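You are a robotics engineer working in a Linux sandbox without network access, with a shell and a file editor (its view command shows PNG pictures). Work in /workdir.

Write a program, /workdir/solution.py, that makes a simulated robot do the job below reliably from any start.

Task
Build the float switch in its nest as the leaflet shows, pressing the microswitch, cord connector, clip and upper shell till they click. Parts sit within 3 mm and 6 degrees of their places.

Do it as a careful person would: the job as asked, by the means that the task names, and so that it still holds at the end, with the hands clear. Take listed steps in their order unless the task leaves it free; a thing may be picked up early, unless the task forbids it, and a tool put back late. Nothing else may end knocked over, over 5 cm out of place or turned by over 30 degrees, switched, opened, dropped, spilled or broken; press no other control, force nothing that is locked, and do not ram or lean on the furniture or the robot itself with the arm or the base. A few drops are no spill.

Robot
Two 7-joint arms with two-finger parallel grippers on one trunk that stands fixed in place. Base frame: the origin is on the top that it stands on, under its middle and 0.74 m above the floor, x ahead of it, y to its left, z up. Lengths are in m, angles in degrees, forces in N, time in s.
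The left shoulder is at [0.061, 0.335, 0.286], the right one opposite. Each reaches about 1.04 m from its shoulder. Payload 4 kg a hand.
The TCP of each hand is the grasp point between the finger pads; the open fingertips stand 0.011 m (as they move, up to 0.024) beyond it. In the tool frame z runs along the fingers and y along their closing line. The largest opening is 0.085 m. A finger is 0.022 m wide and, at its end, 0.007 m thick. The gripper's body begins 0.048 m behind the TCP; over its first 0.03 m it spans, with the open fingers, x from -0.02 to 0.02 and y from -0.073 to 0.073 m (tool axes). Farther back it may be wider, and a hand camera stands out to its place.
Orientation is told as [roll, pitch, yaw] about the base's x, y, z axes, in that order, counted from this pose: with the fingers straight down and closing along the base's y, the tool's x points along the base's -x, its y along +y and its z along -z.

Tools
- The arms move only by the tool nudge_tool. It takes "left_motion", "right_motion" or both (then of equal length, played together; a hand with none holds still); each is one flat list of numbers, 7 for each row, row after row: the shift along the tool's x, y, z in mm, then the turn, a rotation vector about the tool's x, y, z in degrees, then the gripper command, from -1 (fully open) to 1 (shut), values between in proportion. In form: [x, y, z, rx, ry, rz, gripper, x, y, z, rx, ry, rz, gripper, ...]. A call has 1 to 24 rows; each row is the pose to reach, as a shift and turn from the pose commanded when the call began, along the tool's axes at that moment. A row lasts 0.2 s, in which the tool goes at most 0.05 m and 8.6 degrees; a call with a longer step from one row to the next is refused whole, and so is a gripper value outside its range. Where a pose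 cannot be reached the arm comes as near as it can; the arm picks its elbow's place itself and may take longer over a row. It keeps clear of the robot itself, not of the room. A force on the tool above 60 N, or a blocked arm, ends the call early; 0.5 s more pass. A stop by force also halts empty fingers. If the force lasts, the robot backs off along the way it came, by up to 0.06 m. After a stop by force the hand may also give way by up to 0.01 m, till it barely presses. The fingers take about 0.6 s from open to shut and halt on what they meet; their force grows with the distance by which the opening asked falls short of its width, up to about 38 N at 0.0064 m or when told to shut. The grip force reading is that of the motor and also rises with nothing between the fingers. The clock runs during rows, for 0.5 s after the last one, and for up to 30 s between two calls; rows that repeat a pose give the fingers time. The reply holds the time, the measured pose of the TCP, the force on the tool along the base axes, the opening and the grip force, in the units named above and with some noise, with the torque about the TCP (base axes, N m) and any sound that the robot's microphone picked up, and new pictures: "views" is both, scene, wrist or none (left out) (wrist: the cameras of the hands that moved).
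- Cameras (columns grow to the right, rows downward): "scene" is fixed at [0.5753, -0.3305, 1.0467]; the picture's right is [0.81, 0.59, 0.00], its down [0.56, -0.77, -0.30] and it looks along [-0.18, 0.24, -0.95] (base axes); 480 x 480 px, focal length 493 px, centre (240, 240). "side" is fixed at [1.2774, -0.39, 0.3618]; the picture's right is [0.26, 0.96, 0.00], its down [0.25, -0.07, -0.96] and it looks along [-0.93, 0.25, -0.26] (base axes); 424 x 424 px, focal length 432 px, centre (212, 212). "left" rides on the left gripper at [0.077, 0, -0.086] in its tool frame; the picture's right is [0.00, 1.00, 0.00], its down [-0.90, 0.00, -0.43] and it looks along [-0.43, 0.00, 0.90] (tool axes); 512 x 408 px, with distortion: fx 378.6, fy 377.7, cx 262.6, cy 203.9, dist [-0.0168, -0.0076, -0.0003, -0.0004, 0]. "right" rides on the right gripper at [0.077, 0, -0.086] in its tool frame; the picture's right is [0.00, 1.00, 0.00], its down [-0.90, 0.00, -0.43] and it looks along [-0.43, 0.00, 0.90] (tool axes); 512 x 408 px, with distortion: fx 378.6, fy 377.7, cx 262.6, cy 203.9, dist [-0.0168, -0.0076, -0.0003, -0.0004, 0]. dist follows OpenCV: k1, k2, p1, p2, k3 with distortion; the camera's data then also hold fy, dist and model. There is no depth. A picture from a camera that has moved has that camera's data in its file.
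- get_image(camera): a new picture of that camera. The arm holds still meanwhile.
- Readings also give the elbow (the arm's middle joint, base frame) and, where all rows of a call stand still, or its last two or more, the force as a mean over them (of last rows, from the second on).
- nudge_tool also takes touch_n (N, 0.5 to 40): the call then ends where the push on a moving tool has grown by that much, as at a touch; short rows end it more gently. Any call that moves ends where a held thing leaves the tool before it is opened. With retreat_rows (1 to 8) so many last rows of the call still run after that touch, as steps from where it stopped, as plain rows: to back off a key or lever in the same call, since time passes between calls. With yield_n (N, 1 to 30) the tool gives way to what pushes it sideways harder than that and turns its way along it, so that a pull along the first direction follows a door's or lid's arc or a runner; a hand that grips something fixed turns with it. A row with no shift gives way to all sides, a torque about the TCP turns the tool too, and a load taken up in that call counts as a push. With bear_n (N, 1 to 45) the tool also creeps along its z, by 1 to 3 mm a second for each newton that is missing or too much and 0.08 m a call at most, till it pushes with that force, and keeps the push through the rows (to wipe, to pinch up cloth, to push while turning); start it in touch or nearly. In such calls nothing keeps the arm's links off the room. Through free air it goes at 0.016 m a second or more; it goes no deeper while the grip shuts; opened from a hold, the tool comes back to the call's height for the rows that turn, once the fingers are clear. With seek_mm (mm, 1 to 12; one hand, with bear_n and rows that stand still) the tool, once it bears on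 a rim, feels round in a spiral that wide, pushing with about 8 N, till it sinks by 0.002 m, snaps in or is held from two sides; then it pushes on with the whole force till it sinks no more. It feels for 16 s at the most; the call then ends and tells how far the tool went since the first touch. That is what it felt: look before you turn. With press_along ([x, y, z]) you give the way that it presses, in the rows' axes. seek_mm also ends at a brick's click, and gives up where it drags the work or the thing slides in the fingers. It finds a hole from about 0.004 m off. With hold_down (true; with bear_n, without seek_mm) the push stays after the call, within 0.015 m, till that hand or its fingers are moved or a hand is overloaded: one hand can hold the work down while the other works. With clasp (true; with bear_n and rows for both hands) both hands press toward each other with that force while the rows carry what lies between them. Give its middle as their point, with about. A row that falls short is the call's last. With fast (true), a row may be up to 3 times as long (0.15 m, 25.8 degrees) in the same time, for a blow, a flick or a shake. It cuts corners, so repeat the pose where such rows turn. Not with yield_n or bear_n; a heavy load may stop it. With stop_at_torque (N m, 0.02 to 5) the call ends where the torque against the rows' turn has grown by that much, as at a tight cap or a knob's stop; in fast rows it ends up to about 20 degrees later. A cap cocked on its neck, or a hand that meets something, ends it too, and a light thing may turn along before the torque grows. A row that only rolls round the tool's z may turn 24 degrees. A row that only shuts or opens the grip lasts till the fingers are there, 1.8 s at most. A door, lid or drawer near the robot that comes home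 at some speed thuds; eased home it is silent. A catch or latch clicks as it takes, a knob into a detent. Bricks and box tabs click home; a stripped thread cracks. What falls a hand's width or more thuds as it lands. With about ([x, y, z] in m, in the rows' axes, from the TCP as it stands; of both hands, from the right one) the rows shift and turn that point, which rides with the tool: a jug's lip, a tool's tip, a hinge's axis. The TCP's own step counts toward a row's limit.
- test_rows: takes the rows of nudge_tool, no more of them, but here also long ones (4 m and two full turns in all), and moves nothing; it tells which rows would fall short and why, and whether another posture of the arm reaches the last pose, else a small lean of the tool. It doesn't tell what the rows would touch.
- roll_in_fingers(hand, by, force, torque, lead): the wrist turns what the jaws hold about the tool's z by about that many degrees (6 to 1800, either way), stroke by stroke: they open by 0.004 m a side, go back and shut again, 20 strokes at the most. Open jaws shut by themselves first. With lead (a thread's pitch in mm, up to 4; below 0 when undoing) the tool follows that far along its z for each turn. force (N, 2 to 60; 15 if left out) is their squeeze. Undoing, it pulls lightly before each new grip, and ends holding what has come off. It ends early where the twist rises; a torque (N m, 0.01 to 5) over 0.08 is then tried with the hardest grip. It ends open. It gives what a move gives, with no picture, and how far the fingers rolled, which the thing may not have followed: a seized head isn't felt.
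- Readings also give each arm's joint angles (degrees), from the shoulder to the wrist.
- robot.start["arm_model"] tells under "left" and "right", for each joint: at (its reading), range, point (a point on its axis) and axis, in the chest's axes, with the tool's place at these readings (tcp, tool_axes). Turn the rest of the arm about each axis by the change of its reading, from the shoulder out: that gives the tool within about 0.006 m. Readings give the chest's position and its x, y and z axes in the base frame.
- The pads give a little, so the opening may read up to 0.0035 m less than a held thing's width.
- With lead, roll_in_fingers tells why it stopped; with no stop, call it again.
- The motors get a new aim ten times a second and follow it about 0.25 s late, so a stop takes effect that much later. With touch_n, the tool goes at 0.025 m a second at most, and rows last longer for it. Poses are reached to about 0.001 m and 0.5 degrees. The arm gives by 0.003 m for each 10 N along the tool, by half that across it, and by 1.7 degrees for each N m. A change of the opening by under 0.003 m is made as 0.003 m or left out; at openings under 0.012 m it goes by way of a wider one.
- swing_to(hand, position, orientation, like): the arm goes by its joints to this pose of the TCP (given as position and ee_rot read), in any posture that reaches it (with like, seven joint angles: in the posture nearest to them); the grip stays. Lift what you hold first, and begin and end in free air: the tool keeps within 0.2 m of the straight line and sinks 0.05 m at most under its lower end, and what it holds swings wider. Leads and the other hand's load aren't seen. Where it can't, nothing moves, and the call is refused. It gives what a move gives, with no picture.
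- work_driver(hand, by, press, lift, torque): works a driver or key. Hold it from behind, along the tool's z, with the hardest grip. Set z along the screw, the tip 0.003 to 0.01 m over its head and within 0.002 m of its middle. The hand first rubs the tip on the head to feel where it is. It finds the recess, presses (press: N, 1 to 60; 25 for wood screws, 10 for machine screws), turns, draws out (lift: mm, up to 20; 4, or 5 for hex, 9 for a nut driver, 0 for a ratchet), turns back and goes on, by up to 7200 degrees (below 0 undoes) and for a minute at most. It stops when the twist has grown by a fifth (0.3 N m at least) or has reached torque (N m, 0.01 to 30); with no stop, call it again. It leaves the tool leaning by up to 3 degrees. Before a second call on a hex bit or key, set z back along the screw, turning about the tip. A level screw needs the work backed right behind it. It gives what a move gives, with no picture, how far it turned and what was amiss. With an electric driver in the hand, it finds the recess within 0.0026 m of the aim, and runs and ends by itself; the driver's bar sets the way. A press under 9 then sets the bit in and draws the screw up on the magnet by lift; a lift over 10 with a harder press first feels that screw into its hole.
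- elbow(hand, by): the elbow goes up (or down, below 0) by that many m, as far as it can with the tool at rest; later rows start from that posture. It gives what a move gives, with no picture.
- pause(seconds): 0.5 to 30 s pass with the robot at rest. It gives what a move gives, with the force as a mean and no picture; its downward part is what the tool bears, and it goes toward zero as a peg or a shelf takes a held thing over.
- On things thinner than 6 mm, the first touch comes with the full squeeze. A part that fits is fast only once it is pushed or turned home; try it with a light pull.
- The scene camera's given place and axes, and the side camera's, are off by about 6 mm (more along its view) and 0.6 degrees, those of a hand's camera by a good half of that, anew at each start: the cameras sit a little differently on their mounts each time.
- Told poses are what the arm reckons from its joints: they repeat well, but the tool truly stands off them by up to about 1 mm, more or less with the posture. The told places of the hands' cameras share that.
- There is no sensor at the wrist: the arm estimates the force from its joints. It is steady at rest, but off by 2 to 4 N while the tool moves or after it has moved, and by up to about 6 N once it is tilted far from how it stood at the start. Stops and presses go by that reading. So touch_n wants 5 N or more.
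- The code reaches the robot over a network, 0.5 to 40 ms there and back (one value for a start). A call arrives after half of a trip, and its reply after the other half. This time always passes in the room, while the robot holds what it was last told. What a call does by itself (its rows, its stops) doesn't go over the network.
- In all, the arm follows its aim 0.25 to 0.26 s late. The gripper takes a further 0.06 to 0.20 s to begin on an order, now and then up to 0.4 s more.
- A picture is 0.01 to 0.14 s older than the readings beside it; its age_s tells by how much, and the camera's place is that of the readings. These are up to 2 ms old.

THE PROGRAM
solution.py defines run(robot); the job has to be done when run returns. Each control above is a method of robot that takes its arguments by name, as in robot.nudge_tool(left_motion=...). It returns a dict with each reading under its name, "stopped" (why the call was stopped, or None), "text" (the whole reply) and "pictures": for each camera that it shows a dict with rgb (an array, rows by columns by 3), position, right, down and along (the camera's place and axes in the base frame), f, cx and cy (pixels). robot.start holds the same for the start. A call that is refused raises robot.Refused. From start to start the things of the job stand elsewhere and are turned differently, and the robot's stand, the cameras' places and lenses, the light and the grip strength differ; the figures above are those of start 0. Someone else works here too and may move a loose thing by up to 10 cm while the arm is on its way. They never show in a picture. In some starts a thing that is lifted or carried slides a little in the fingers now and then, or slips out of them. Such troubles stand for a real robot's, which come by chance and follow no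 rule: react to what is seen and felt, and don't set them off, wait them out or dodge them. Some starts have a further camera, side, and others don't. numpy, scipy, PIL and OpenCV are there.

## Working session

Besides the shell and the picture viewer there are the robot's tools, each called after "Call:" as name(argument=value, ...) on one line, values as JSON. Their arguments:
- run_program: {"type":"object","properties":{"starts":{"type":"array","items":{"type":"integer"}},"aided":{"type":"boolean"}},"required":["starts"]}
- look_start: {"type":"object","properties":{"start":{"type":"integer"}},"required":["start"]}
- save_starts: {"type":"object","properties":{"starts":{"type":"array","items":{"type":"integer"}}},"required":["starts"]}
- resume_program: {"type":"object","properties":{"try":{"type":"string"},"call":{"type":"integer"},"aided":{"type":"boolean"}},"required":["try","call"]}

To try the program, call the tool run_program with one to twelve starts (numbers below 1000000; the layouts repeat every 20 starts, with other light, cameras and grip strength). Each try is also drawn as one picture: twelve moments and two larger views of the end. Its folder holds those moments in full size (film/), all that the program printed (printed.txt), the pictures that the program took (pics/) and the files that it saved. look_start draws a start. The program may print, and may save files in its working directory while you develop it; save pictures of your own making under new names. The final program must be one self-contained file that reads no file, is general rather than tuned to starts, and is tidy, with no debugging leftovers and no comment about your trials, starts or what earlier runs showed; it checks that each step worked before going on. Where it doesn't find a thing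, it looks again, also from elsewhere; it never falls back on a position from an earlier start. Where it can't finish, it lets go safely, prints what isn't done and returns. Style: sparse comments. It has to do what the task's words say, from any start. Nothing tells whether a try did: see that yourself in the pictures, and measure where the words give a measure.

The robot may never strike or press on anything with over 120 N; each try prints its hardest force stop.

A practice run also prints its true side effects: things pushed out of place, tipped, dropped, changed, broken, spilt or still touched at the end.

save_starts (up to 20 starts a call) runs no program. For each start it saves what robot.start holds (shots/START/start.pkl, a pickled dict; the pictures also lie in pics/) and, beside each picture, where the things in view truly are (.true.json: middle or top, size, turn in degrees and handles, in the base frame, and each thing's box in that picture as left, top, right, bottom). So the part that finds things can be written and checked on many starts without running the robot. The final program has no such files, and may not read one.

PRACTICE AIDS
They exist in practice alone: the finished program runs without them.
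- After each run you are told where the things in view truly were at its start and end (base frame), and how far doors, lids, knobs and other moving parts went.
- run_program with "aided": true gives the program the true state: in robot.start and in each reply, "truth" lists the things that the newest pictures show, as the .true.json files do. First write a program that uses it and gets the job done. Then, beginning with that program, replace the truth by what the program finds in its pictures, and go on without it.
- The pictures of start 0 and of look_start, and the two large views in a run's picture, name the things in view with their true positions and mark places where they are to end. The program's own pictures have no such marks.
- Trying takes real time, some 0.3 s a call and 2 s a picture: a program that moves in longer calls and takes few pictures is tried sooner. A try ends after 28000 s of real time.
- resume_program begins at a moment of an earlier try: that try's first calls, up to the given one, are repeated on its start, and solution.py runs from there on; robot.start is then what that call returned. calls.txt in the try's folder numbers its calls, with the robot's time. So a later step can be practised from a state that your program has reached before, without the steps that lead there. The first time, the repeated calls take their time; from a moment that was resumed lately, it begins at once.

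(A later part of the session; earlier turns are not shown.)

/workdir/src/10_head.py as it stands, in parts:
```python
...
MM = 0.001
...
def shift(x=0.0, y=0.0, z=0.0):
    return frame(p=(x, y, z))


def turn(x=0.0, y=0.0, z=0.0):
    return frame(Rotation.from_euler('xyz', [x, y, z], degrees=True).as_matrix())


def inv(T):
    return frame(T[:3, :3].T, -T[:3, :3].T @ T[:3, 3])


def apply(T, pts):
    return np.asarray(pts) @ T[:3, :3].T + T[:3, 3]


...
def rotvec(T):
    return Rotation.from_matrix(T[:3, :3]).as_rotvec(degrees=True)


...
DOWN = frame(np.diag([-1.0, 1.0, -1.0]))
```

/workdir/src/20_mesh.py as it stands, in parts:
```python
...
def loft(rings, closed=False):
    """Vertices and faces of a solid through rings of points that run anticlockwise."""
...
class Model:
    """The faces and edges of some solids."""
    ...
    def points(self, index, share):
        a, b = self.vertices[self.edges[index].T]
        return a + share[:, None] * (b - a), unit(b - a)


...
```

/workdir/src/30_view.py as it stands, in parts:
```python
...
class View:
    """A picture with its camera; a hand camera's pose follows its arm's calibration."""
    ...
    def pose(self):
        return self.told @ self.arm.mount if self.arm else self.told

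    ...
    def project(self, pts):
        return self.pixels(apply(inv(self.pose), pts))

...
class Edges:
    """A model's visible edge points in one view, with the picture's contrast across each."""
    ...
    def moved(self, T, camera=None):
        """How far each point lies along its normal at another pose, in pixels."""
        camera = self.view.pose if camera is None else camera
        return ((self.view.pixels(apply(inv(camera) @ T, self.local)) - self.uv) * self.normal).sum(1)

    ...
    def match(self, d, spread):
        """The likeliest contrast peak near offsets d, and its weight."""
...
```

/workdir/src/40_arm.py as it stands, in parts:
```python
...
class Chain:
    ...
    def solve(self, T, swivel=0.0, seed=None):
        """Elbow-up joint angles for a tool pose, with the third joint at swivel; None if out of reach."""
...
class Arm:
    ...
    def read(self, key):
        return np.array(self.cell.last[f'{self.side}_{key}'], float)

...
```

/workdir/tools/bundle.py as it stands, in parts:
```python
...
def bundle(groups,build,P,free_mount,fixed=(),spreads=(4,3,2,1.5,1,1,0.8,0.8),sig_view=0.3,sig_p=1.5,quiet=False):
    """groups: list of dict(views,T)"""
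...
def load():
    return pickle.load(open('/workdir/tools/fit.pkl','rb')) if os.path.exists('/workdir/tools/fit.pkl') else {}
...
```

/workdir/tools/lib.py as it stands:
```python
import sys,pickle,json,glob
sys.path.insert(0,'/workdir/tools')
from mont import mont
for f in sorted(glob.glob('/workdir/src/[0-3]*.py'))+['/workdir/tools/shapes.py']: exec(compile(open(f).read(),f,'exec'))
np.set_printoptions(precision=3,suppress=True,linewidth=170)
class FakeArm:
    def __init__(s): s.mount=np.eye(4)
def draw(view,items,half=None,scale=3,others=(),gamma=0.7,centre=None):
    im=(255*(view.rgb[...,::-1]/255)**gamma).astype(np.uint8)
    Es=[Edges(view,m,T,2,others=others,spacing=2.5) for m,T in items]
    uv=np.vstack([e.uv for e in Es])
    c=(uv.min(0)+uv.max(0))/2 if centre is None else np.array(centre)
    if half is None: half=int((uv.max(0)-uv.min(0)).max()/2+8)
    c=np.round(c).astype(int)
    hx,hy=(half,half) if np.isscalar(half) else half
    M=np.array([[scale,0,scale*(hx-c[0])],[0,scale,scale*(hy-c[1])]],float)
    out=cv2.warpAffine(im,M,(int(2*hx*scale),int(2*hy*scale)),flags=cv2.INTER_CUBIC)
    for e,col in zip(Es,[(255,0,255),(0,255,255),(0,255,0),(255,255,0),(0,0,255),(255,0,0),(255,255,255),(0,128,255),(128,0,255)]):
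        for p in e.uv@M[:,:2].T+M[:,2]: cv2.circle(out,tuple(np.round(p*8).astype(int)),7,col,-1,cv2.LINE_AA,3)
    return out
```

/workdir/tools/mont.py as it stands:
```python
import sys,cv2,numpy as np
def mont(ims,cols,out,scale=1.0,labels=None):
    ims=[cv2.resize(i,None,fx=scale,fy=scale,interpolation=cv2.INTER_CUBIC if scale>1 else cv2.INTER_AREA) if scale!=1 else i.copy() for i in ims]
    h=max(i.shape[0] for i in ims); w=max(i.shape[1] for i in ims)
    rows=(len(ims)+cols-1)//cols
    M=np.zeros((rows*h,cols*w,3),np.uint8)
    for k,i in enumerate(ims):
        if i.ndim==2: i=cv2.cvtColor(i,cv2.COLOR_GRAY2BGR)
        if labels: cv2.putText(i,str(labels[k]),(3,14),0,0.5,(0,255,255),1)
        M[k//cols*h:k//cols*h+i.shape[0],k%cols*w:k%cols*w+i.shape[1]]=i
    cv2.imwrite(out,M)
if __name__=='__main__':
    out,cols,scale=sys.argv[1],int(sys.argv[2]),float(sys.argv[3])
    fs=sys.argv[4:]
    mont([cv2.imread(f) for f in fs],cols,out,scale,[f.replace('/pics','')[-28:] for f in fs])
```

View /workdir/view/a.png

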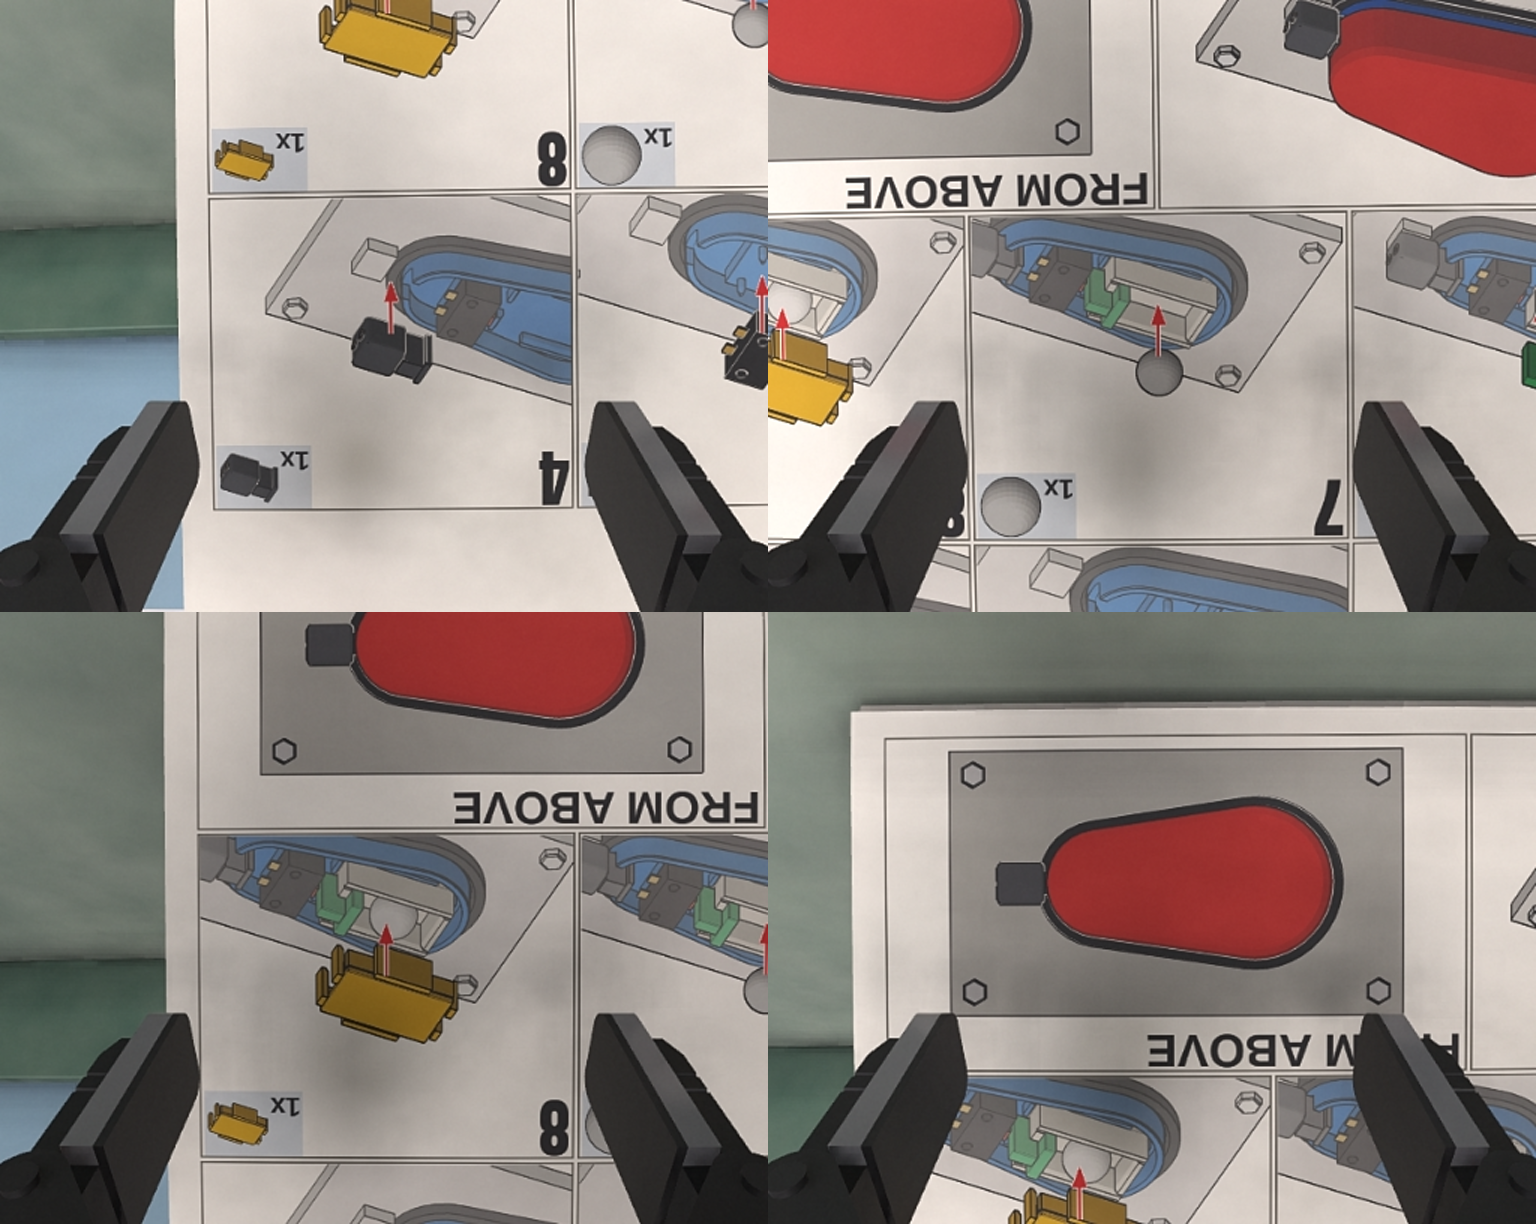

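View /workdir/view/b.png

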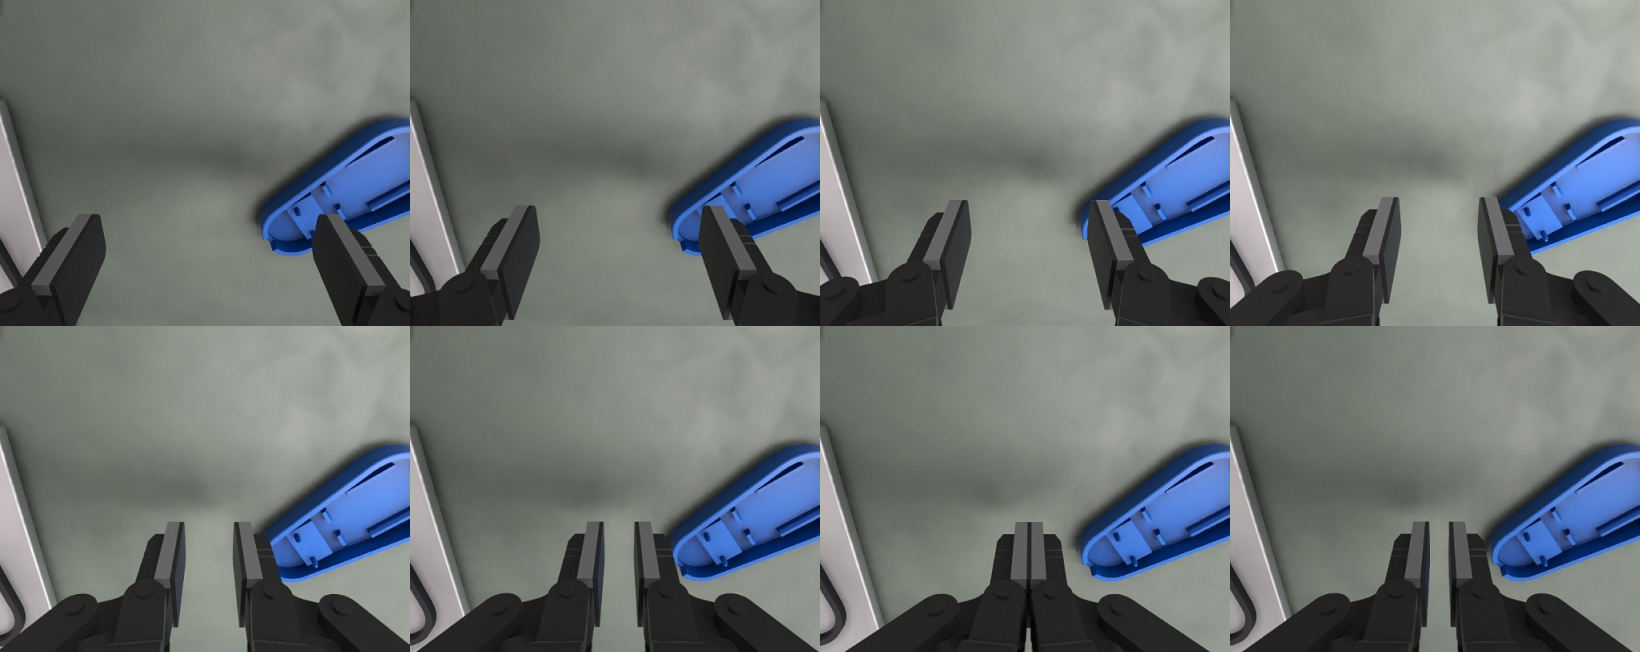

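```bash
cd /workdir; python3 - <<'E'
import json,glob,collections
S=collections.defaultdict(collections.Counter)
for f in glob.glob('shots/*/pics/*.true.json'):
    for t in json.load(open(f))['things']:
        S[t['name']][tuple(t['size'])]+=1
for k,v in S.items(): print(k,dict(v) if k!='leaflet' else len(v))
E
cat > tools/refit.py <<'E'
exec(open('/workdir/tools/bundle.py').read())
log=pickle.load(open('runs/005_start0/log.pkl','rb'))
F=load(); arm=FakeArm(); arm.mount=F['mount0'].copy()
G={}
g=dict(views=[View(o['pictures']['right'],arm) for n,t,o in log if n=='nest'],T=shift(0.4526,-0.0997))
b,P=INIT['nest']; P=dict(P)
print('nest'); P=bundle([g],b,P,True,fixed=('xa','z'),spreads=(3,2,1.5,1,1,0.8,0.8)); G['nest']=(P,g['T'],g['D'])
for name in ['lower shell','upper shell','ball cage','striker','microswitch','cord connector','cage clip']:
    g=dict(views=[View(o['pictures']['right'],arm) for n,t,o in log if n==name],T=F[name+' g'][0].copy())
    b,P=INIT[name]; P=dict(P)
    for k in P:
        if k in F[name] and name in('lower shell','upper shell','microswitch'): P[k]=F[name][k]
    if name=='upper shell': P['nh']=12.5
    print(name); P=bundle([g],b,P,False,fixed=('xa','z'),spreads=(2,1.5,1,1,0.8,0.8)); G[name]=(P,g['T'],g['D'])
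G['mount']=arm.mount
pickle.dump(G,open('tools/fit2.pkl','wb'))
E
time python3 tools/refit.py
```

```text
lower shell {(0.102, 0.052, 0.017): 76}
ball cage {(0.046, 0.027, 0.016): 76}
striker {(0.016, 0.019, 0.02): 76}
steel ball {(0.019, 0.019, 0.019): 76}
microswitch {(0.019, 0.028, 0.01): 76}
cord connector {(0.03, 0.016, 0.016): 76}
cage clip {(0.052, 0.033, 0.016): 76}
upper shell {(0.106, 0.057, 0.028): 76}
leaflet 1
nest
rms 0.153 ra=26.47(0.64) xb=32.91(0.15) rb=17.98(0.64) x0=-79.61(0.14) x1=89.66(0.29) w=49.68(0.13) t=6.52(0.08) t2=7.32(0.08) gi=0.55(0.64) go=5.99(0.64) gc=1.99(0.64) h=12.16(0.08) hc=10.28(0.15) p0=58.01(0.22) p1=70.67(0.25) pw=7.73(0.05) ph=12.98(0.12)
  pose [453.03  -99.671   0.   ] -0.06 view dev sd [0.12  0.209 0.153 0.014 0.014 0.02 ] mean [ 0.     0.    -0.002  0.011 -0.013  0.   ]
  mount [-0.828 -3.393 -3.146] [-0.041  0.227  0.002]
lower shell
rms 0.204 ra=26.55(0.03) xb=33.16(0.08) rb=18.01(0.04) t=3.02(0.02) h=12.25(0.09) n=5.00(0.06) f=2.29(0.12) px0=15.31(0.06) px1=31.15(0.07) pw=12.90(0.04) ph=8.37(0.12) e0=-44.62(0.06) e1=-41.51(0.07) ew=8.03(0.08) rh=7.38(0.10) r0=-33.07(0.09) r1=-6.92(0.09) ri=14.12(0.05) ro=17.10(0.03) c0=5.72(0.07) c1=8.63(0.07) ci=5.04(0.08) co=13.04(0.08) pinx=26.17(0.08) piny=9.55(0.06) pr=1.35(0.05) pz=15.62(0.37)
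  pose [149.502  67.504   0.   ] -81.13 view dev sd [0.308 0.309 0.12  0.004 0.007 0.006] mean [ 0.    -0.     0.239 -0.003 -0.    -0.   ]
upper shell
rms 0.187 ra=28.87(0.04) xb=32.54(0.06) rb=20.40(0.04) r=5.07(0.30) rz=8.14(0.27) h=27.68(0.13) nh=13.21(0.16) n=4.79(0.08)
  pose [ 513.734 -351.456    0.   ] -64.09 view dev sd [0.165 0.274 0.247 0.009 0.01  0.011] mean [-0.     0.    -0.17  -0.    -0.008  0.   ]
ball cage
rms 0.185 L=22.95(0.03) W=13.49(0.02) h=15.58(0.08) f=1.88(0.10) Li=19.46(0.05) Lt=20.57(0.04) Lj=19.36(0.04) Wi=9.99(0.03) Wt=11.07(0.02) s=3.59(0.04) st=4.71(0.07) hc=13.92(0.15)
  pose [259.937 -37.267   0.   ] 13.14 view dev sd [0.176 0.182 0.174 0.007 0.005 0.005] mean [-0.     0.     0.069  0.001 -0.002 -0.   ]
striker
rms 0.242 x0=-7.33(0.06) x1=-2.55(0.06) w=9.09(0.03) h=19.30(0.09) sw=2.93(0.03)
  pose [ 405.427 -215.067    0.   ] -114.42 view dev sd [0.142 0.148 0.171 0.002 0.003 0.001] mean [ 0.     0.    -0.089 -0.001  0.    -0.   ]
microswitch
rms 0.228 L=7.85(0.03) W=13.83(0.03) h=9.92(0.09) b=-10.37(0.07) bw=2.90(0.08) bz0=2.26(0.22) bz1=7.00(0.14) t=12.01(0.05) ti=2.66(0.05) to=7.26(0.05) tz=4.04(0.12) hx=2.96(0.06) hy=9.44(0.05) hr=1.94(0.04)
  pose [ 279.158 -170.133    0.   ] 154.27 view dev sd [0.117 0.192 0.188 0.002 0.003 0.001] mean [-0.     0.    -0.114 -0.001 -0.001 -0.   ]
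cord connector
rms 0.223 x0=-13.84(0.09) x1=-11.50(0.08) x2=-1.55(0.10) w=7.94(0.05) h=15.55(0.16) r=1.58(0.18) nw=4.15(0.03) nh=15.66(0.10) fw=6.37(0.05) fh=15.58(0.12)
  pose [424.324  47.031   0.   ] -90.86 view dev sd [0.153 0.129 0.13  0.002 0.002 0.002] mean [ 0.    -0.    -0.048 -0.     0.    -0.   ]
cage clip
rms 0.185 L=22.86(0.05) W=13.32(0.03) z0=12.63(0.21) h=15.08(0.13) tl=11.98(0.05) ti=13.89(0.03) to=16.69(0.03) th=15.52(0.13) sz=3.82(0.27) li=23.33(0.05) lo=25.95(0.05) yi=4.42(0.04) yo=10.02(0.05)
  pose [720.493 -30.004   0.   ] 28.23 view dev sd [0.111 0.049 0.092 0.003 0.002 0.006] mean [-0.    -0.    -0.     0.    -0.001  0.   ]
real	0m7.997s
user	0m13.579s
sys	0m0.246s
```

```bash
cd /workdir; python3 - <<'E'
import pickle,cv2,sys,numpy as np
sys.path.insert(0,'tools')
from mont import mont
log=pickle.load(open('runs/006_start9/log.pkl','rb'))
g=lambda im:(255*(im/255.)**0.6).astype(np.uint8)
P=lambda e:g(list(e[2]['pictures'].values())[0]['rgb'][...,::-1].copy())
print([e[2]['right_width'] for e in log[:13]])
ims=[P(log[0])[240:408,30:200],P(log[5])[240:408,110:280],P(log[9])[240:408,170:340]]
for s in (3,7,12):
    r=pickle.load(open(f'shots/{s}/start.pkl','rb'))
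    ims.append(g(r['pictures']['right']['rgb'][240:408,30:200,::-1].copy()))
mont(ims,3,'view/a.png',3)
E
```

```text
[0.0853, 0.0773, 0.068, 0.0601, 0.0512, 0.042, 0.034, 0.0252, 0.0212, 0.0172, 0.0132, 0.0084, 0.0]
```

View /workdir/view/a.png

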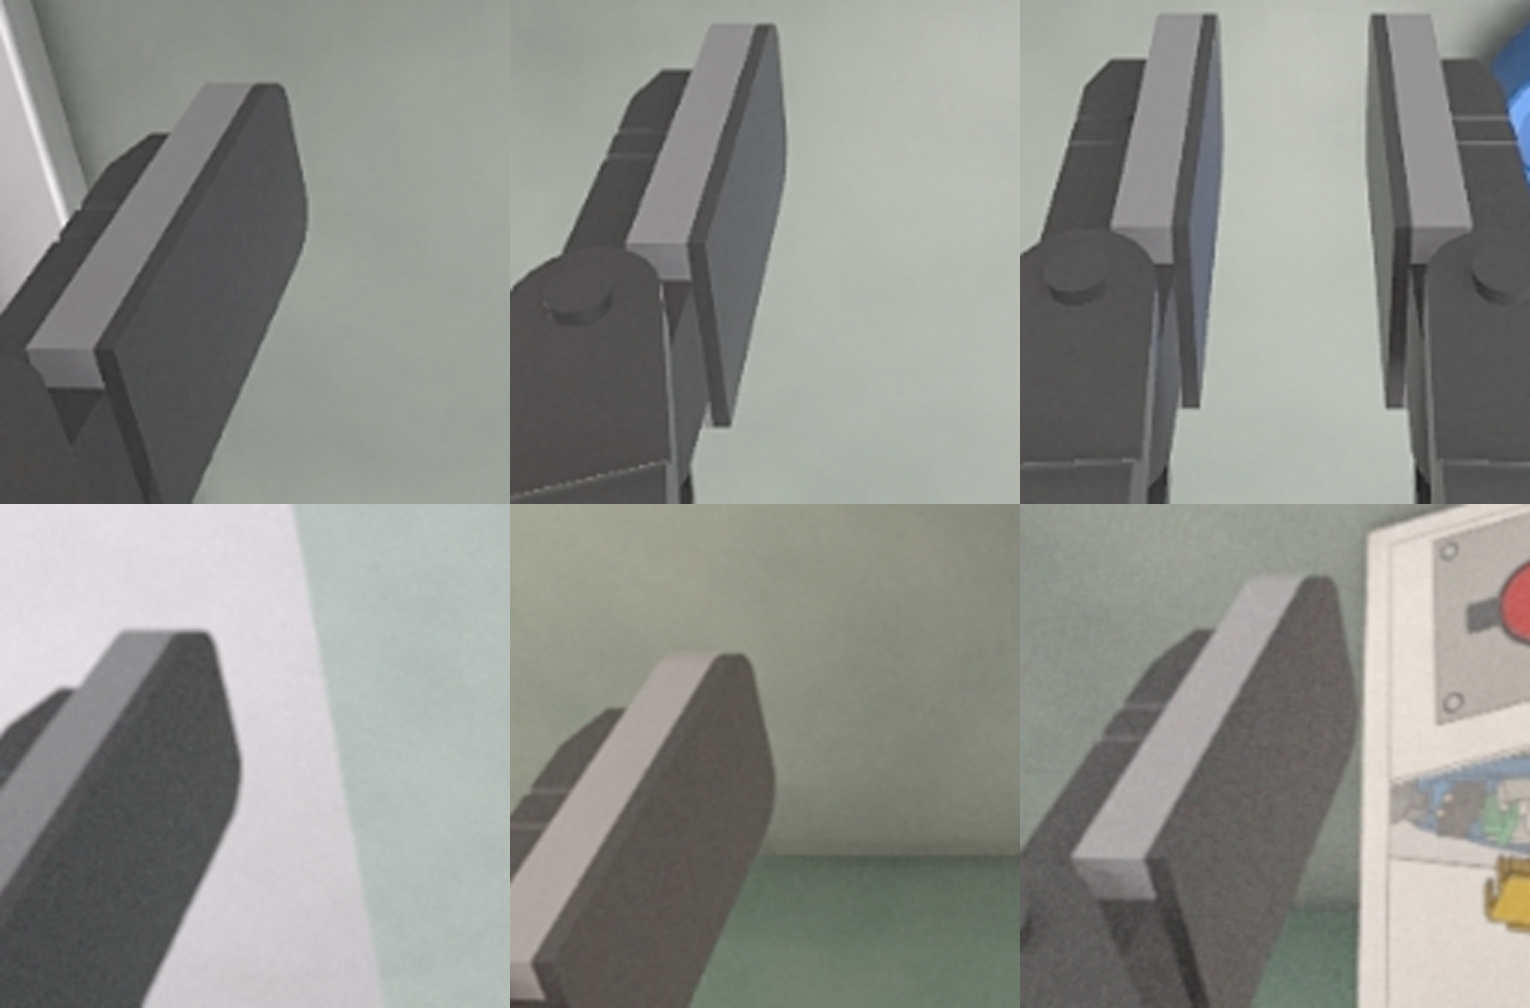

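```bash
cd /workdir; cat > tools/fingerfit.py <<'E'
exec(open('/workdir/tools/bundle.py').read())
G=pickle.load(open('tools/fit2.pkl','rb'))
log=pickle.load(open('runs/005_start0/log.pkl','rb'))
def tool(o,s='right'): return shift(*o[s+'_position'])@turn(*o[s+'_ee_rot'])@DOWN
def tipz(w): return -32.55+math.sqrt(57.15**2-(w/2-5.6)**2)
def fingers(p,w):
    a=np.radians(np.arange(0,91,30)); r=p['r']; tip=tipz(w)+p['dz']
    out=[]
    ol=np.array([(p['x0'],tip-p['len']),(p['x1'],tip-p['len'])]+[(p['x1']-r+r*np.cos(t),tip-r+r*np.sin(t)) for t in a]+[(p['x0']+r-r*np.sin(t),tip-r+r*np.cos(t)) for t in a])
    for s in(-1,1):
        for y0,y1 in((p['y0'],p['y1']),(p['y1'],p['y2'])):
            ys=sorted((s*(w/2+y0),s*(w/2+y1)),reverse=True)
            out.append(loft([np.c_[ol[:,0],np.full(len(ol),y),ol[:,1]] for y in ys]))
    return out
if __name__=='__main__':
    arm=FakeArm(); arm.mount=G['mount'].copy()
    print([o['right_width'] for n,t,o in log[::10]])
    rel=[inv(tool(o))@View(o['pictures']['right'],arm).told for n,t,o in log]
    print('cam in tool',np.mean([r[:3,3] for r in rel],0)*1000,np.std([r[:3,3] for r in rel],0)*1000,rel[0][:3,:3])
    P=dict(x0=-11,x1=11,len=37.5,r=3,dz=0,y0=0,y1=1.8,y2=7.3)
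    ims=[]
    for n,t,o in log[::30]:
        v=View(o['pictures']['right'],arm)
        M=Model(fingers(P,o['right_width']*1000))
        ims.append(draw(v,[(M,tool(o))],half=(256,85),centre=(256,323),scale=3))
    mont(ims[:2],1,'view/a.png')
E
python3 tools/fingerfit.py
```

```text
[0.0851, 0.0851, 0.0851, 0.0851, 0.0851, 0.0851, 0.0851, 0.0851, 0.0851, 0.0851]
cam in tool [ 76.924   0.013 -85.248] [0.681 0.703 0.322] [[ 0.001 -0.903 -0.43 ]
 [ 1.     0.001  0.   ]
 [ 0.    -0.43   0.903]]
```

View /workdir/view/a.png

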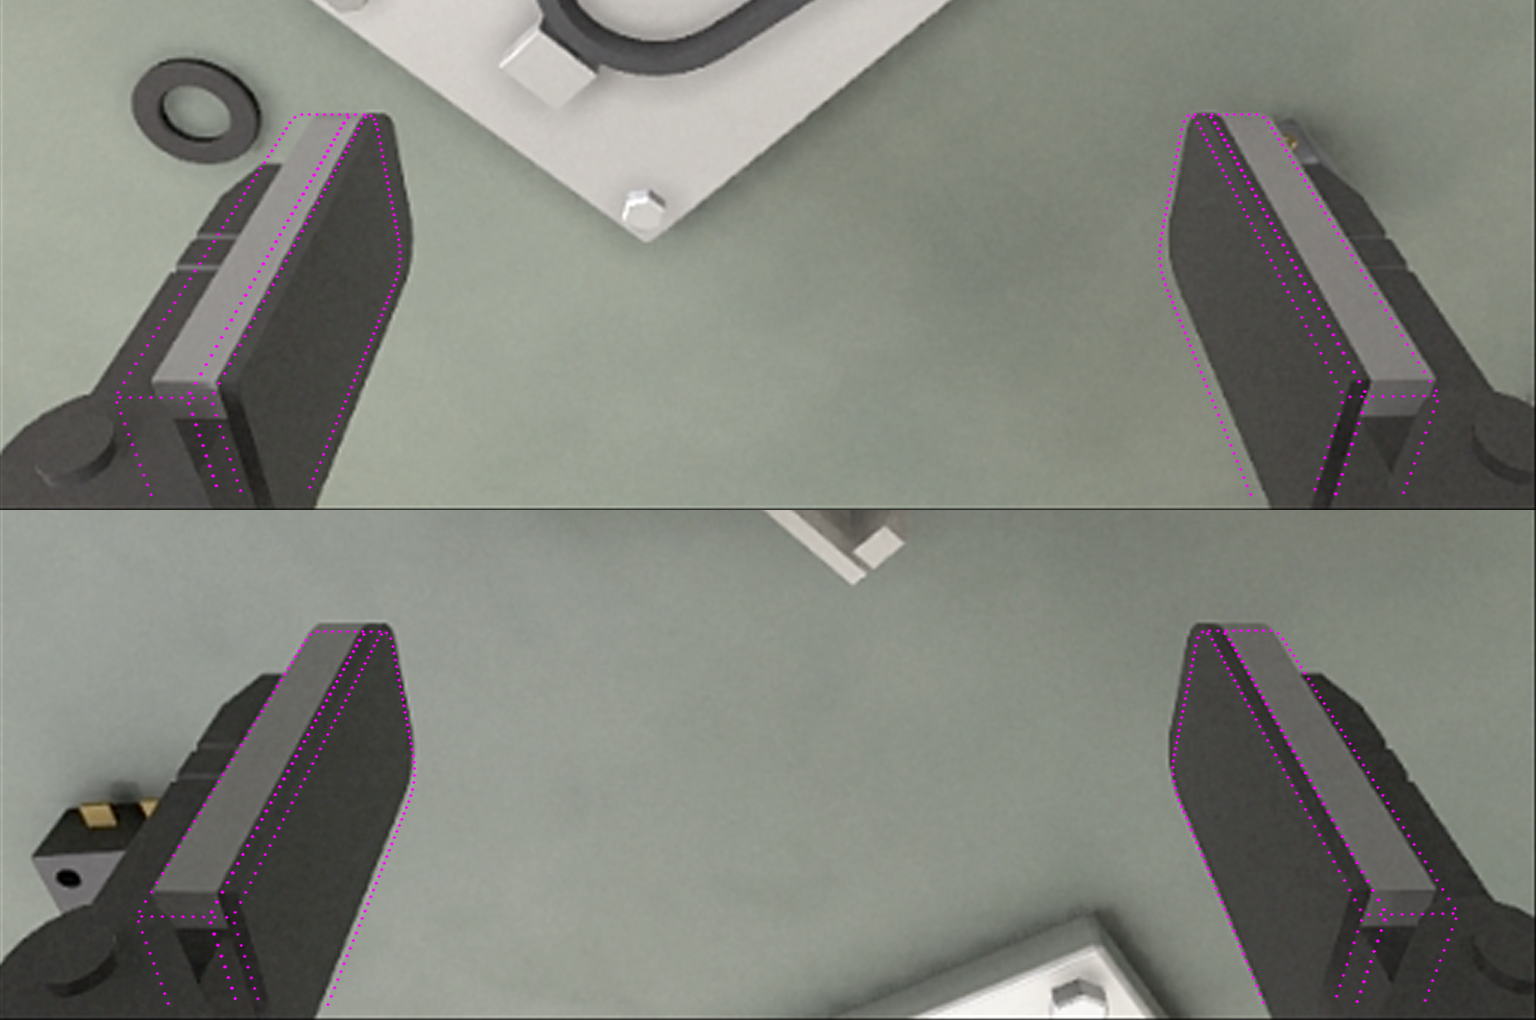

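```bash
cd /workdir; cat > /tmp/t.py <<'E'
exec(open('/workdir/tools/bundle.py').read())
log=pickle.load(open('runs/005_start0/log.pkl','rb'))
def tool(o,s='right'): return shift(*o[s+'_position'])@turn(*o[s+'_ee_rot'])@DOWN
arm=FakeArm()
A=[];B=[]
for n,t,o in log:
    T=tool(o); C=View(o['pictures']['right'],arm).told
    A.append(np.c_[T[:3,:3],np.eye(3)]); B.append(C[:3,3]-T[:3,3])
x=np.linalg.lstsq(np.vstack(A),np.concatenate(B),rcond=None)[0]; print(x*1000, (np.vstack(A)@x-np.concatenate(B)).reshape(-1,3).std(0)*1000)
for n,t,o in log[::3]:
    T=tool(o); C=View(o['pictures']['right'],arm).told
    R=inv(T)@C
    print(n[:6],t[:2],T[:3,3],(C[:3,3]-apply(T,[0.077,0,-0.086]))*1000, rotvec(R), o['pictures']['right'].get('age_s'))
print(log[0][2]['pictures']['right'].keys(), log[0][2]['pictures']['right']['position'],log[0][2]['pictures']['right']['right'])
for s in range(20):
    if s==16: continue
    r=pickle.load(open(f'shots/{s}/start.pkl','rb'))
    print(s,*[(inv(tool(r,k))@View(r['pictures'][k],arm).told)[:3,3]*1000 for k in('left','right')])
E
python3 /tmp/t.py
```

```text
[ 76.824   0.035 -86.114  -0.828   0.477  -0.914] [0.154 0.17  0.151]
nest (0, 45) [ 0.446 -0.103  0.124] [-0.765  0.872 -0.864] [-19.973 -19.981  88.329] 0.029
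nest (0, 135) [ 0.461 -0.103  0.124] [-1.052  0.73  -0.834] [-20.02  -19.966  88.399] 0.042
nest (0, 180) [ 0.437 -0.096  0.07 ] [-1.1    0.434 -0.7  ] [-20.013 -20.015  88.401] 0.019
nest (0, 270) [ 0.453 -0.112  0.07 ] [-0.635  0.35  -0.965] [-19.936 -20.077  88.33 ] 0.038
nest (0, 0) [ 0.468 -0.097  0.07 ] [-0.7    0.539 -0.93 ] [-19.943 -20.008  88.374] 0.041
nest (-40, 90) [ 0.453 -0.2    0.1  ] [-0.601  0.394 -0.785] [-20.044 -19.945  88.39 ] 0.024
lower  (0, 45) [0.164 0.057 0.067] [-0.925  0.094 -0.934] [-19.918 -19.961  88.322] 0.031
lower  (-40, 270) [0.196 0.074 0.074] [-0.927  0.574 -0.586] [-20.037 -20.037  88.331] 0.018
ball c (0, 45) [ 0.273 -0.016  0.047] [-0.749  0.593 -1.034] [-19.958 -19.893  88.374] 0.018
ball c (0, 180) [ 0.235 -0.044  0.047] [-0.842  0.455 -0.968] [-20.008 -20.112  88.348] 0.043
ball c (0, 315) [ 0.282 -0.052  0.047] [-0.697  0.096 -1.031] [-19.952 -20.004  88.391] 0.045
ball c (-40, 270) [ 0.253 -0.011  0.065] [-0.684  0.791 -0.686] [-19.949 -19.956  88.328] 0.038
micros (-40, 0) [ 0.305 -0.183  0.063] [-0.948  0.759 -0.586] [-20.059 -19.925  88.375] 0.018
micros (0, 90) [ 0.268 -0.194  0.044] [-0.933  0.204 -0.734] [-20.046 -20.043  88.396] 0.045
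micros (25.5, 190) [ 0.319 -0.182  0.029] [-0.483  0.549 -0.972] [-19.914 -20.007  88.351] 0.021
micros (0, 0) [ 0.256 -0.16   0.044] [-1.066  0.634 -0.6  ] [-20.019 -19.989  88.34 ] 0.028
cord c (0, 180) [0.425 0.072 0.048] [-0.954  0.438 -0.765] [-20.09  -19.957  88.397] 0.031
cord c (0, 315) [0.405 0.028 0.047] [-0.893  0.419 -0.9  ] [-20.047 -20.038  88.354] 0.021
cord c (0, 90) [0.45  0.045 0.048] [-0.46   0.288 -0.665] [-19.899 -19.962  88.358] 0.034
cord c (-40, 90) [0.396 0.046 0.065] [-1.002  0.106 -0.484] [-19.893 -19.924  88.337] 0.033
strike (-40, 180) [ 0.394 -0.241  0.067] [-0.89   0.655 -0.685] [-20.026 -19.947  88.426] 0.014
strike (0, 0) [ 0.394 -0.238  0.05 ] [-0.682  0.325 -0.968] [-20.006 -20.007  88.353] 0.014
strike (0, 225) [ 0.395 -0.191  0.05 ] [-0.974  0.377 -0.765] [-20.045 -19.999  88.353] 0.036
strike (0, 135) [ 0.429 -0.206  0.049] [-0.768  0.634 -0.6  ] [-19.972 -19.974  88.392] 0.032
strike (0, 90) [ 0.429 -0.226  0.049] [-0.665  0.443 -0.665] [-19.899 -19.975  88.412] 0.037
cage c (0, 180) [ 0.697 -0.043  0.047] [-0.936  0.541 -0.599] [-19.965 -20.016  88.369] 0.031
cage c (-40, 0) [ 0.696 -0.043  0.066] [-0.845  0.594 -0.885] [-19.995 -19.916  88.385] 0.02
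upper  (0, 225) [ 0.497 -0.345  0.071] [-0.554  0.587 -0.865] [-20.104 -19.988  88.39 ] 0.039
upper  (0, 0) [ 0.522 -0.365  0.071] [-0.791  0.587 -0.934] [-19.931 -20.051  88.415] 0.042
upper  (-40, 0) [ 0.493 -0.309  0.08 ] [-0.838  0.533 -0.883] [-19.984 -20.073  88.354] 0.02
upper  (0, 135) [ 0.52  -0.333  0.071] [-0.851  0.499 -0.668] [-19.992 -19.883  88.409] 0.031
dict_keys(['position', 'right', 'down', 'along', 'f', 'cx', 'cy', 'fy', 'dist', 'model', 'age_s', 'rgb']) [ 0.391 -0.157  0.209] [-0.708  0.707  0.005]
0 [ 76.8  -0.2 -86.3] [ 77.552   0.116 -85.236]
1 [ 77.1   0.1 -86.2] [ 75.652   0.5   -85.032]
2 [ 76.851  -0.316 -85.967] [ 77.051   1.    -85.335]
3 [ 76.85    0.134 -85.966] [ 76.5  -1.1 -85. ]
4 [ 76.8   0.1 -86.2] [ 77.652  -0.2   -85.136]
5 [ 76.9  -0.3 -86.2] [ 77.3   0.3 -85.3]
6 [ 76.95    0.2   -86.066] [ 75.851  -0.733 -84.833]
7 [ 76.65    0.4   -85.966] [ 77.3  -0.7 -85.3]
8 [ 76.6   0.2 -86. ] [ 77.4  -0.3 -85.4]
9 [ 76.6   0.  -86.4] [ 77.6    -0.051 -85.2  ]
10 [ 76.6  -0.3 -86.2] [ 77.8   0.5 -85.3]
11 [ 76.9  -0.3 -86.1] [ 76.748   1.1   -84.666]
12 [ 76.701   0.416 -86.099] [ 77.55   -1.036 -85.135]
13 [ 77.    0.  -86.1] [ 75.748  -0.917 -85.034]
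14 [ 76.7   0.2 -86.4] [ 76.154  -1.067 -85.033]
15 [ 76.8   0.3 -86.2] [ 76.6    -1.448 -84.898]
17 [ 77.2     0.065 -86.4  ] [ 75.902   0.184 -85.266]
18 [ 76.7   0.5 -85.8] [ 76.049  -0.933 -85.433]
19 [ 76.6     0.084 -85.868] [ 78.     -0.336 -85.   ]
```

```bash
cd /workdir; cat > /tmp/t.py <<'E'
__name__='x'
exec(open('/workdir/tools/fingerfit.py').read())
arm=FakeArm()
rel=[inv(tool(o))@View(o['pictures']['right'],arm).told for n,t,o in log]
Rm=Rotation.from_matrix([r[:3,:3] for r in rel]).mean(); print(Rm.as_matrix(), Rm.as_euler('xyz',degrees=True))
CAM=shift(0.0768,0,-0.0861)@turn(y=-25.47)@turn(z=90)
print(CAM)
def fit(items,P,fixed,arm,spreads,free_mount=True,sig=(3.5,0.35)):
    names=[k for k in P if k not in fixed]
    M0=arm.mount.copy(); xm=np.zeros(6)
    for spread in spreads:
        n=len(names); H=np.zeros((n+6,n+6)); b=np.zeros(n+6); res=[]
        for v,w in items:
            T=v.told@inv(CAM)
            M=Model(fingers(P,w)); e=Edges(v,M,T,int(2*spread+2),spacing=3)
            d,wt=e.match(np.zeros(len(e.uv)),spread); wt=wt/(1+(d/(0.6*spread))**2)**2
            res.append(np.sqrt((wt*d*d).sum()/wt.sum()))
            J=np.zeros((len(d),n+6))
            for j,k in enumerate(names):
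                Q={**P,k:P[k]+0.01}
                if k=='x1': Q['x0']=-Q['x1']
                m=Model(fingers(Q,w)); J[:,j]=((v.project(apply(T,m.points(e.index,e.share)[0]))-e.uv)*e.normal).sum(1)/0.01
            if free_mount:
              for j in range(6):
                u=np.eye(6)[j]*0.01; J[:,n+j]=e.moved(T,v.pose@shift(*u[:3]*MM)@turn(*u[3:]))/0.01
            H+=J.T@(J*wt[:,None]); b+=J.T@(wt*d)
        H+=np.diag([0.3]*n+[sig[0]**-2]*3+[sig[1]**-2]*3); b[n:]-=np.r_[arm.mount[:3,3]*1000/sig[0]**2,rotvec(arm.mount)/sig[1]**2]*free_mount
        x=np.linalg.solve(H,b); sd=np.sqrt(np.diag(np.linalg.inv(H)))
        for j,k in enumerate(names): P[k]+=x[j]
        P['x0']=-P['x1']
        arm.mount=arm.mount@shift(*x[n:n+3]*MM)@turn(*x[n+3:])
    print('rms',np.round(res,2),' '.join(f'{k}={P[k]:.2f}({sd[j]:.2f})' for j,k in enumerate(names)),'mount',arm.mount[:3,3]*1000,rotvec(arm.mount),sd[n:])
P=dict(x0=-11,x1=11,len=36.5,r=3,dz=0,y0=0,y1=1.5,y2=7.0)
arm.mount=G['mount'].copy(); print(arm.mount[:3,3]*1000,rotvec(arm.mount))
items=[(View(o['pictures']['right'],arm),o['right_width']*1000) for n,t,o in log[::8]]
fit(items,P,('x0',),arm,(4,3,2,1.5,1,1,.8),False)
ims=[draw(v,[(Model(fingers(P,w)),v.told@inv(CAM))],half=(256,85),centre=(256,323),scale=3) for v,w in items[:1]]
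fit(items,P,tuple(P),arm,(1,1,.8))
log6=pickle.load(open('runs/006_start9/log.pkl','rb'))
arm=FakeArm()
items=[(View(e[2]['pictures']['right'],arm),e[2]['right_width']*1000) for e in log6[:13]]
fit(items[:1],P,tuple(P),arm,(12,10,8,6,4,3,2,1,1,.8))
fit(items,P,tuple(P),arm,(3,2,1,1,.8))
fit(items[:12],P,('x0','dz'),arm,(1,1,.8,.8))
for it in items:
    Q=dict(P); print(it[1],end=' '); fit([it],Q,('x0','x1','len','r','y0','y1','y2'),arm,(1,1,.8),False)
ims+=[draw(v,[(Model(fingers(P,w)),v.told@inv(CAM))],half=(256,85),centre=(256,323),scale=3) for v,w in items[6:7]]
mont(ims,1,'view/a.png')
E
python3 /tmp/t.py
```

```text
[[-0.    -0.903 -0.43 ]
 [ 1.    -0.    -0.   ]
 [ 0.    -0.43   0.903]] [-25.491  -0.006  90.004]
[[ 0.    -0.903 -0.43   0.077]
 [ 1.     0.     0.     0.   ]
 [ 0.    -0.43   0.903 -0.086]
 [ 0.     0.     0.     1.   ]]
[-0.828 -3.393 -3.146] [-0.041  0.227  0.002]
rms [0.13 0.21 0.2  0.14 0.17 0.21 0.1  0.24 0.23 0.18 0.17 0.23] x1=10.92(0.02) len=37.35(0.06) r=4.68(0.11) dz=0.39(0.06) y0=-0.04(0.01) y1=1.53(0.02) y2=6.57(0.02) mount [-0.828 -3.393 -3.146] [-0.041  0.227  0.002] [3.5  3.5  3.5  0.35 0.35 0.35]
rms [0.11 0.09 0.1  0.09 0.08 0.09 0.14 0.11 0.11 0.09 0.09 0.11]  mount [-1.018 -3.491 -3.112] [-0.1    0.273 -0.042] [0.07  0.076 0.029 0.043 0.029 0.018]
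rms [0.1]  mount [ 0.853 -0.379 -0.459] [-0.112 -0.147 -0.016] [0.22  0.224 0.082 0.13  0.096 0.055]
rms [0.27 0.22 0.27 0.15 0.11 0.3  0.32 0.13 0.13 0.15 0.17 0.18 0.39]  mount [ 0.87  -0.502 -0.069] [-0.154 -0.136  0.019] [0.06  0.106 0.039 0.057 0.028 0.023]
rms [0.24 0.21 0.27 0.14 0.13 0.27 0.28 0.12 0.13 0.14 0.17 0.19] x1=10.98(0.02) len=37.48(0.11) r=5.13(0.19) y0=0.00(0.01) y1=1.54(0.01) y2=6.59(0.02) mount [ 0.862 -0.708 -0.227] [-0.278 -0.134  0.013] [0.059 0.144 0.119 0.074 0.028 0.022]
85.3 rms [0.18] dz=0.67(0.04) mount [ 0.862 -0.708 -0.227] [-0.278 -0.134  0.013] [3.5  3.5  3.5  0.35 0.35 0.35]
77.3 rms [0.16] dz=0.60(0.04) mount [ 0.862 -0.708 -0.227] [-0.278 -0.134  0.013] [3.5  3.5  3.5  0.35 0.35 0.35]
68.0 rms [0.24] dz=0.28(0.05) mount [ 0.862 -0.708 -0.227] [-0.278 -0.134  0.013] [3.5  3.5  3.5  0.35 0.35 0.35]
60.1 rms [0.14] dz=0.38(0.05) mount [ 0.862 -0.708 -0.227] [-0.278 -0.134  0.013] [3.5  3.5  3.5  0.35 0.35 0.35]
51.2 rms [0.11] dz=0.47(0.06) mount [ 0.862 -0.708 -0.227] [-0.278 -0.134  0.013] [3.5  3.5  3.5  0.35 0.35 0.35]
42.0 rms [0.25] dz=0.25(0.07) mount [ 0.862 -0.708 -0.227] [-0.278 -0.134  0.013] [3.5  3.5  3.5  0.35 0.35 0.35]
34.0 rms [0.26] dz=0.23(0.07) mount [ 0.862 -0.708 -0.227] [-0.278 -0.134  0.013] [3.5  3.5  3.5  0.35 0.35 0.35]
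25.2 rms [0.12] dz=0.40(0.08) mount [ 0.862 -0.708 -0.227] [-0.278 -0.134  0.013] [3.5  3.5  3.5  0.35 0.35 0.35]
21.2 rms [0.13] dz=0.39(0.07) mount [ 0.862 -0.708 -0.227] [-0.278 -0.134  0.013] [3.5  3.5  3.5  0.35 0.35 0.35]
17.2 rms [0.14] dz=0.38(0.08) mount [ 0.862 -0.708 -0.227] [-0.278 -0.134  0.013] [3.5  3.5  3.5  0.35 0.35 0.35]
13.2 rms [0.17] dz=0.38(0.09) mount [ 0.862 -0.708 -0.227] [-0.278 -0.134  0.013] [3.5  3.5  3.5  0.35 0.35 0.35]
8.4 rms [0.19] dz=0.36(0.09) mount [ 0.862 -0.708 -0.227] [-0.278 -0.134  0.013] [3.5  3.5  3.5  0.35 0.35 0.35]
0.0 rms [0.31] dz=0.29(0.10) mount [ 0.862 -0.708 -0.227] [-0.278 -0.134  0.013] [3.5  3.5  3.5  0.35 0.35 0.35]
```

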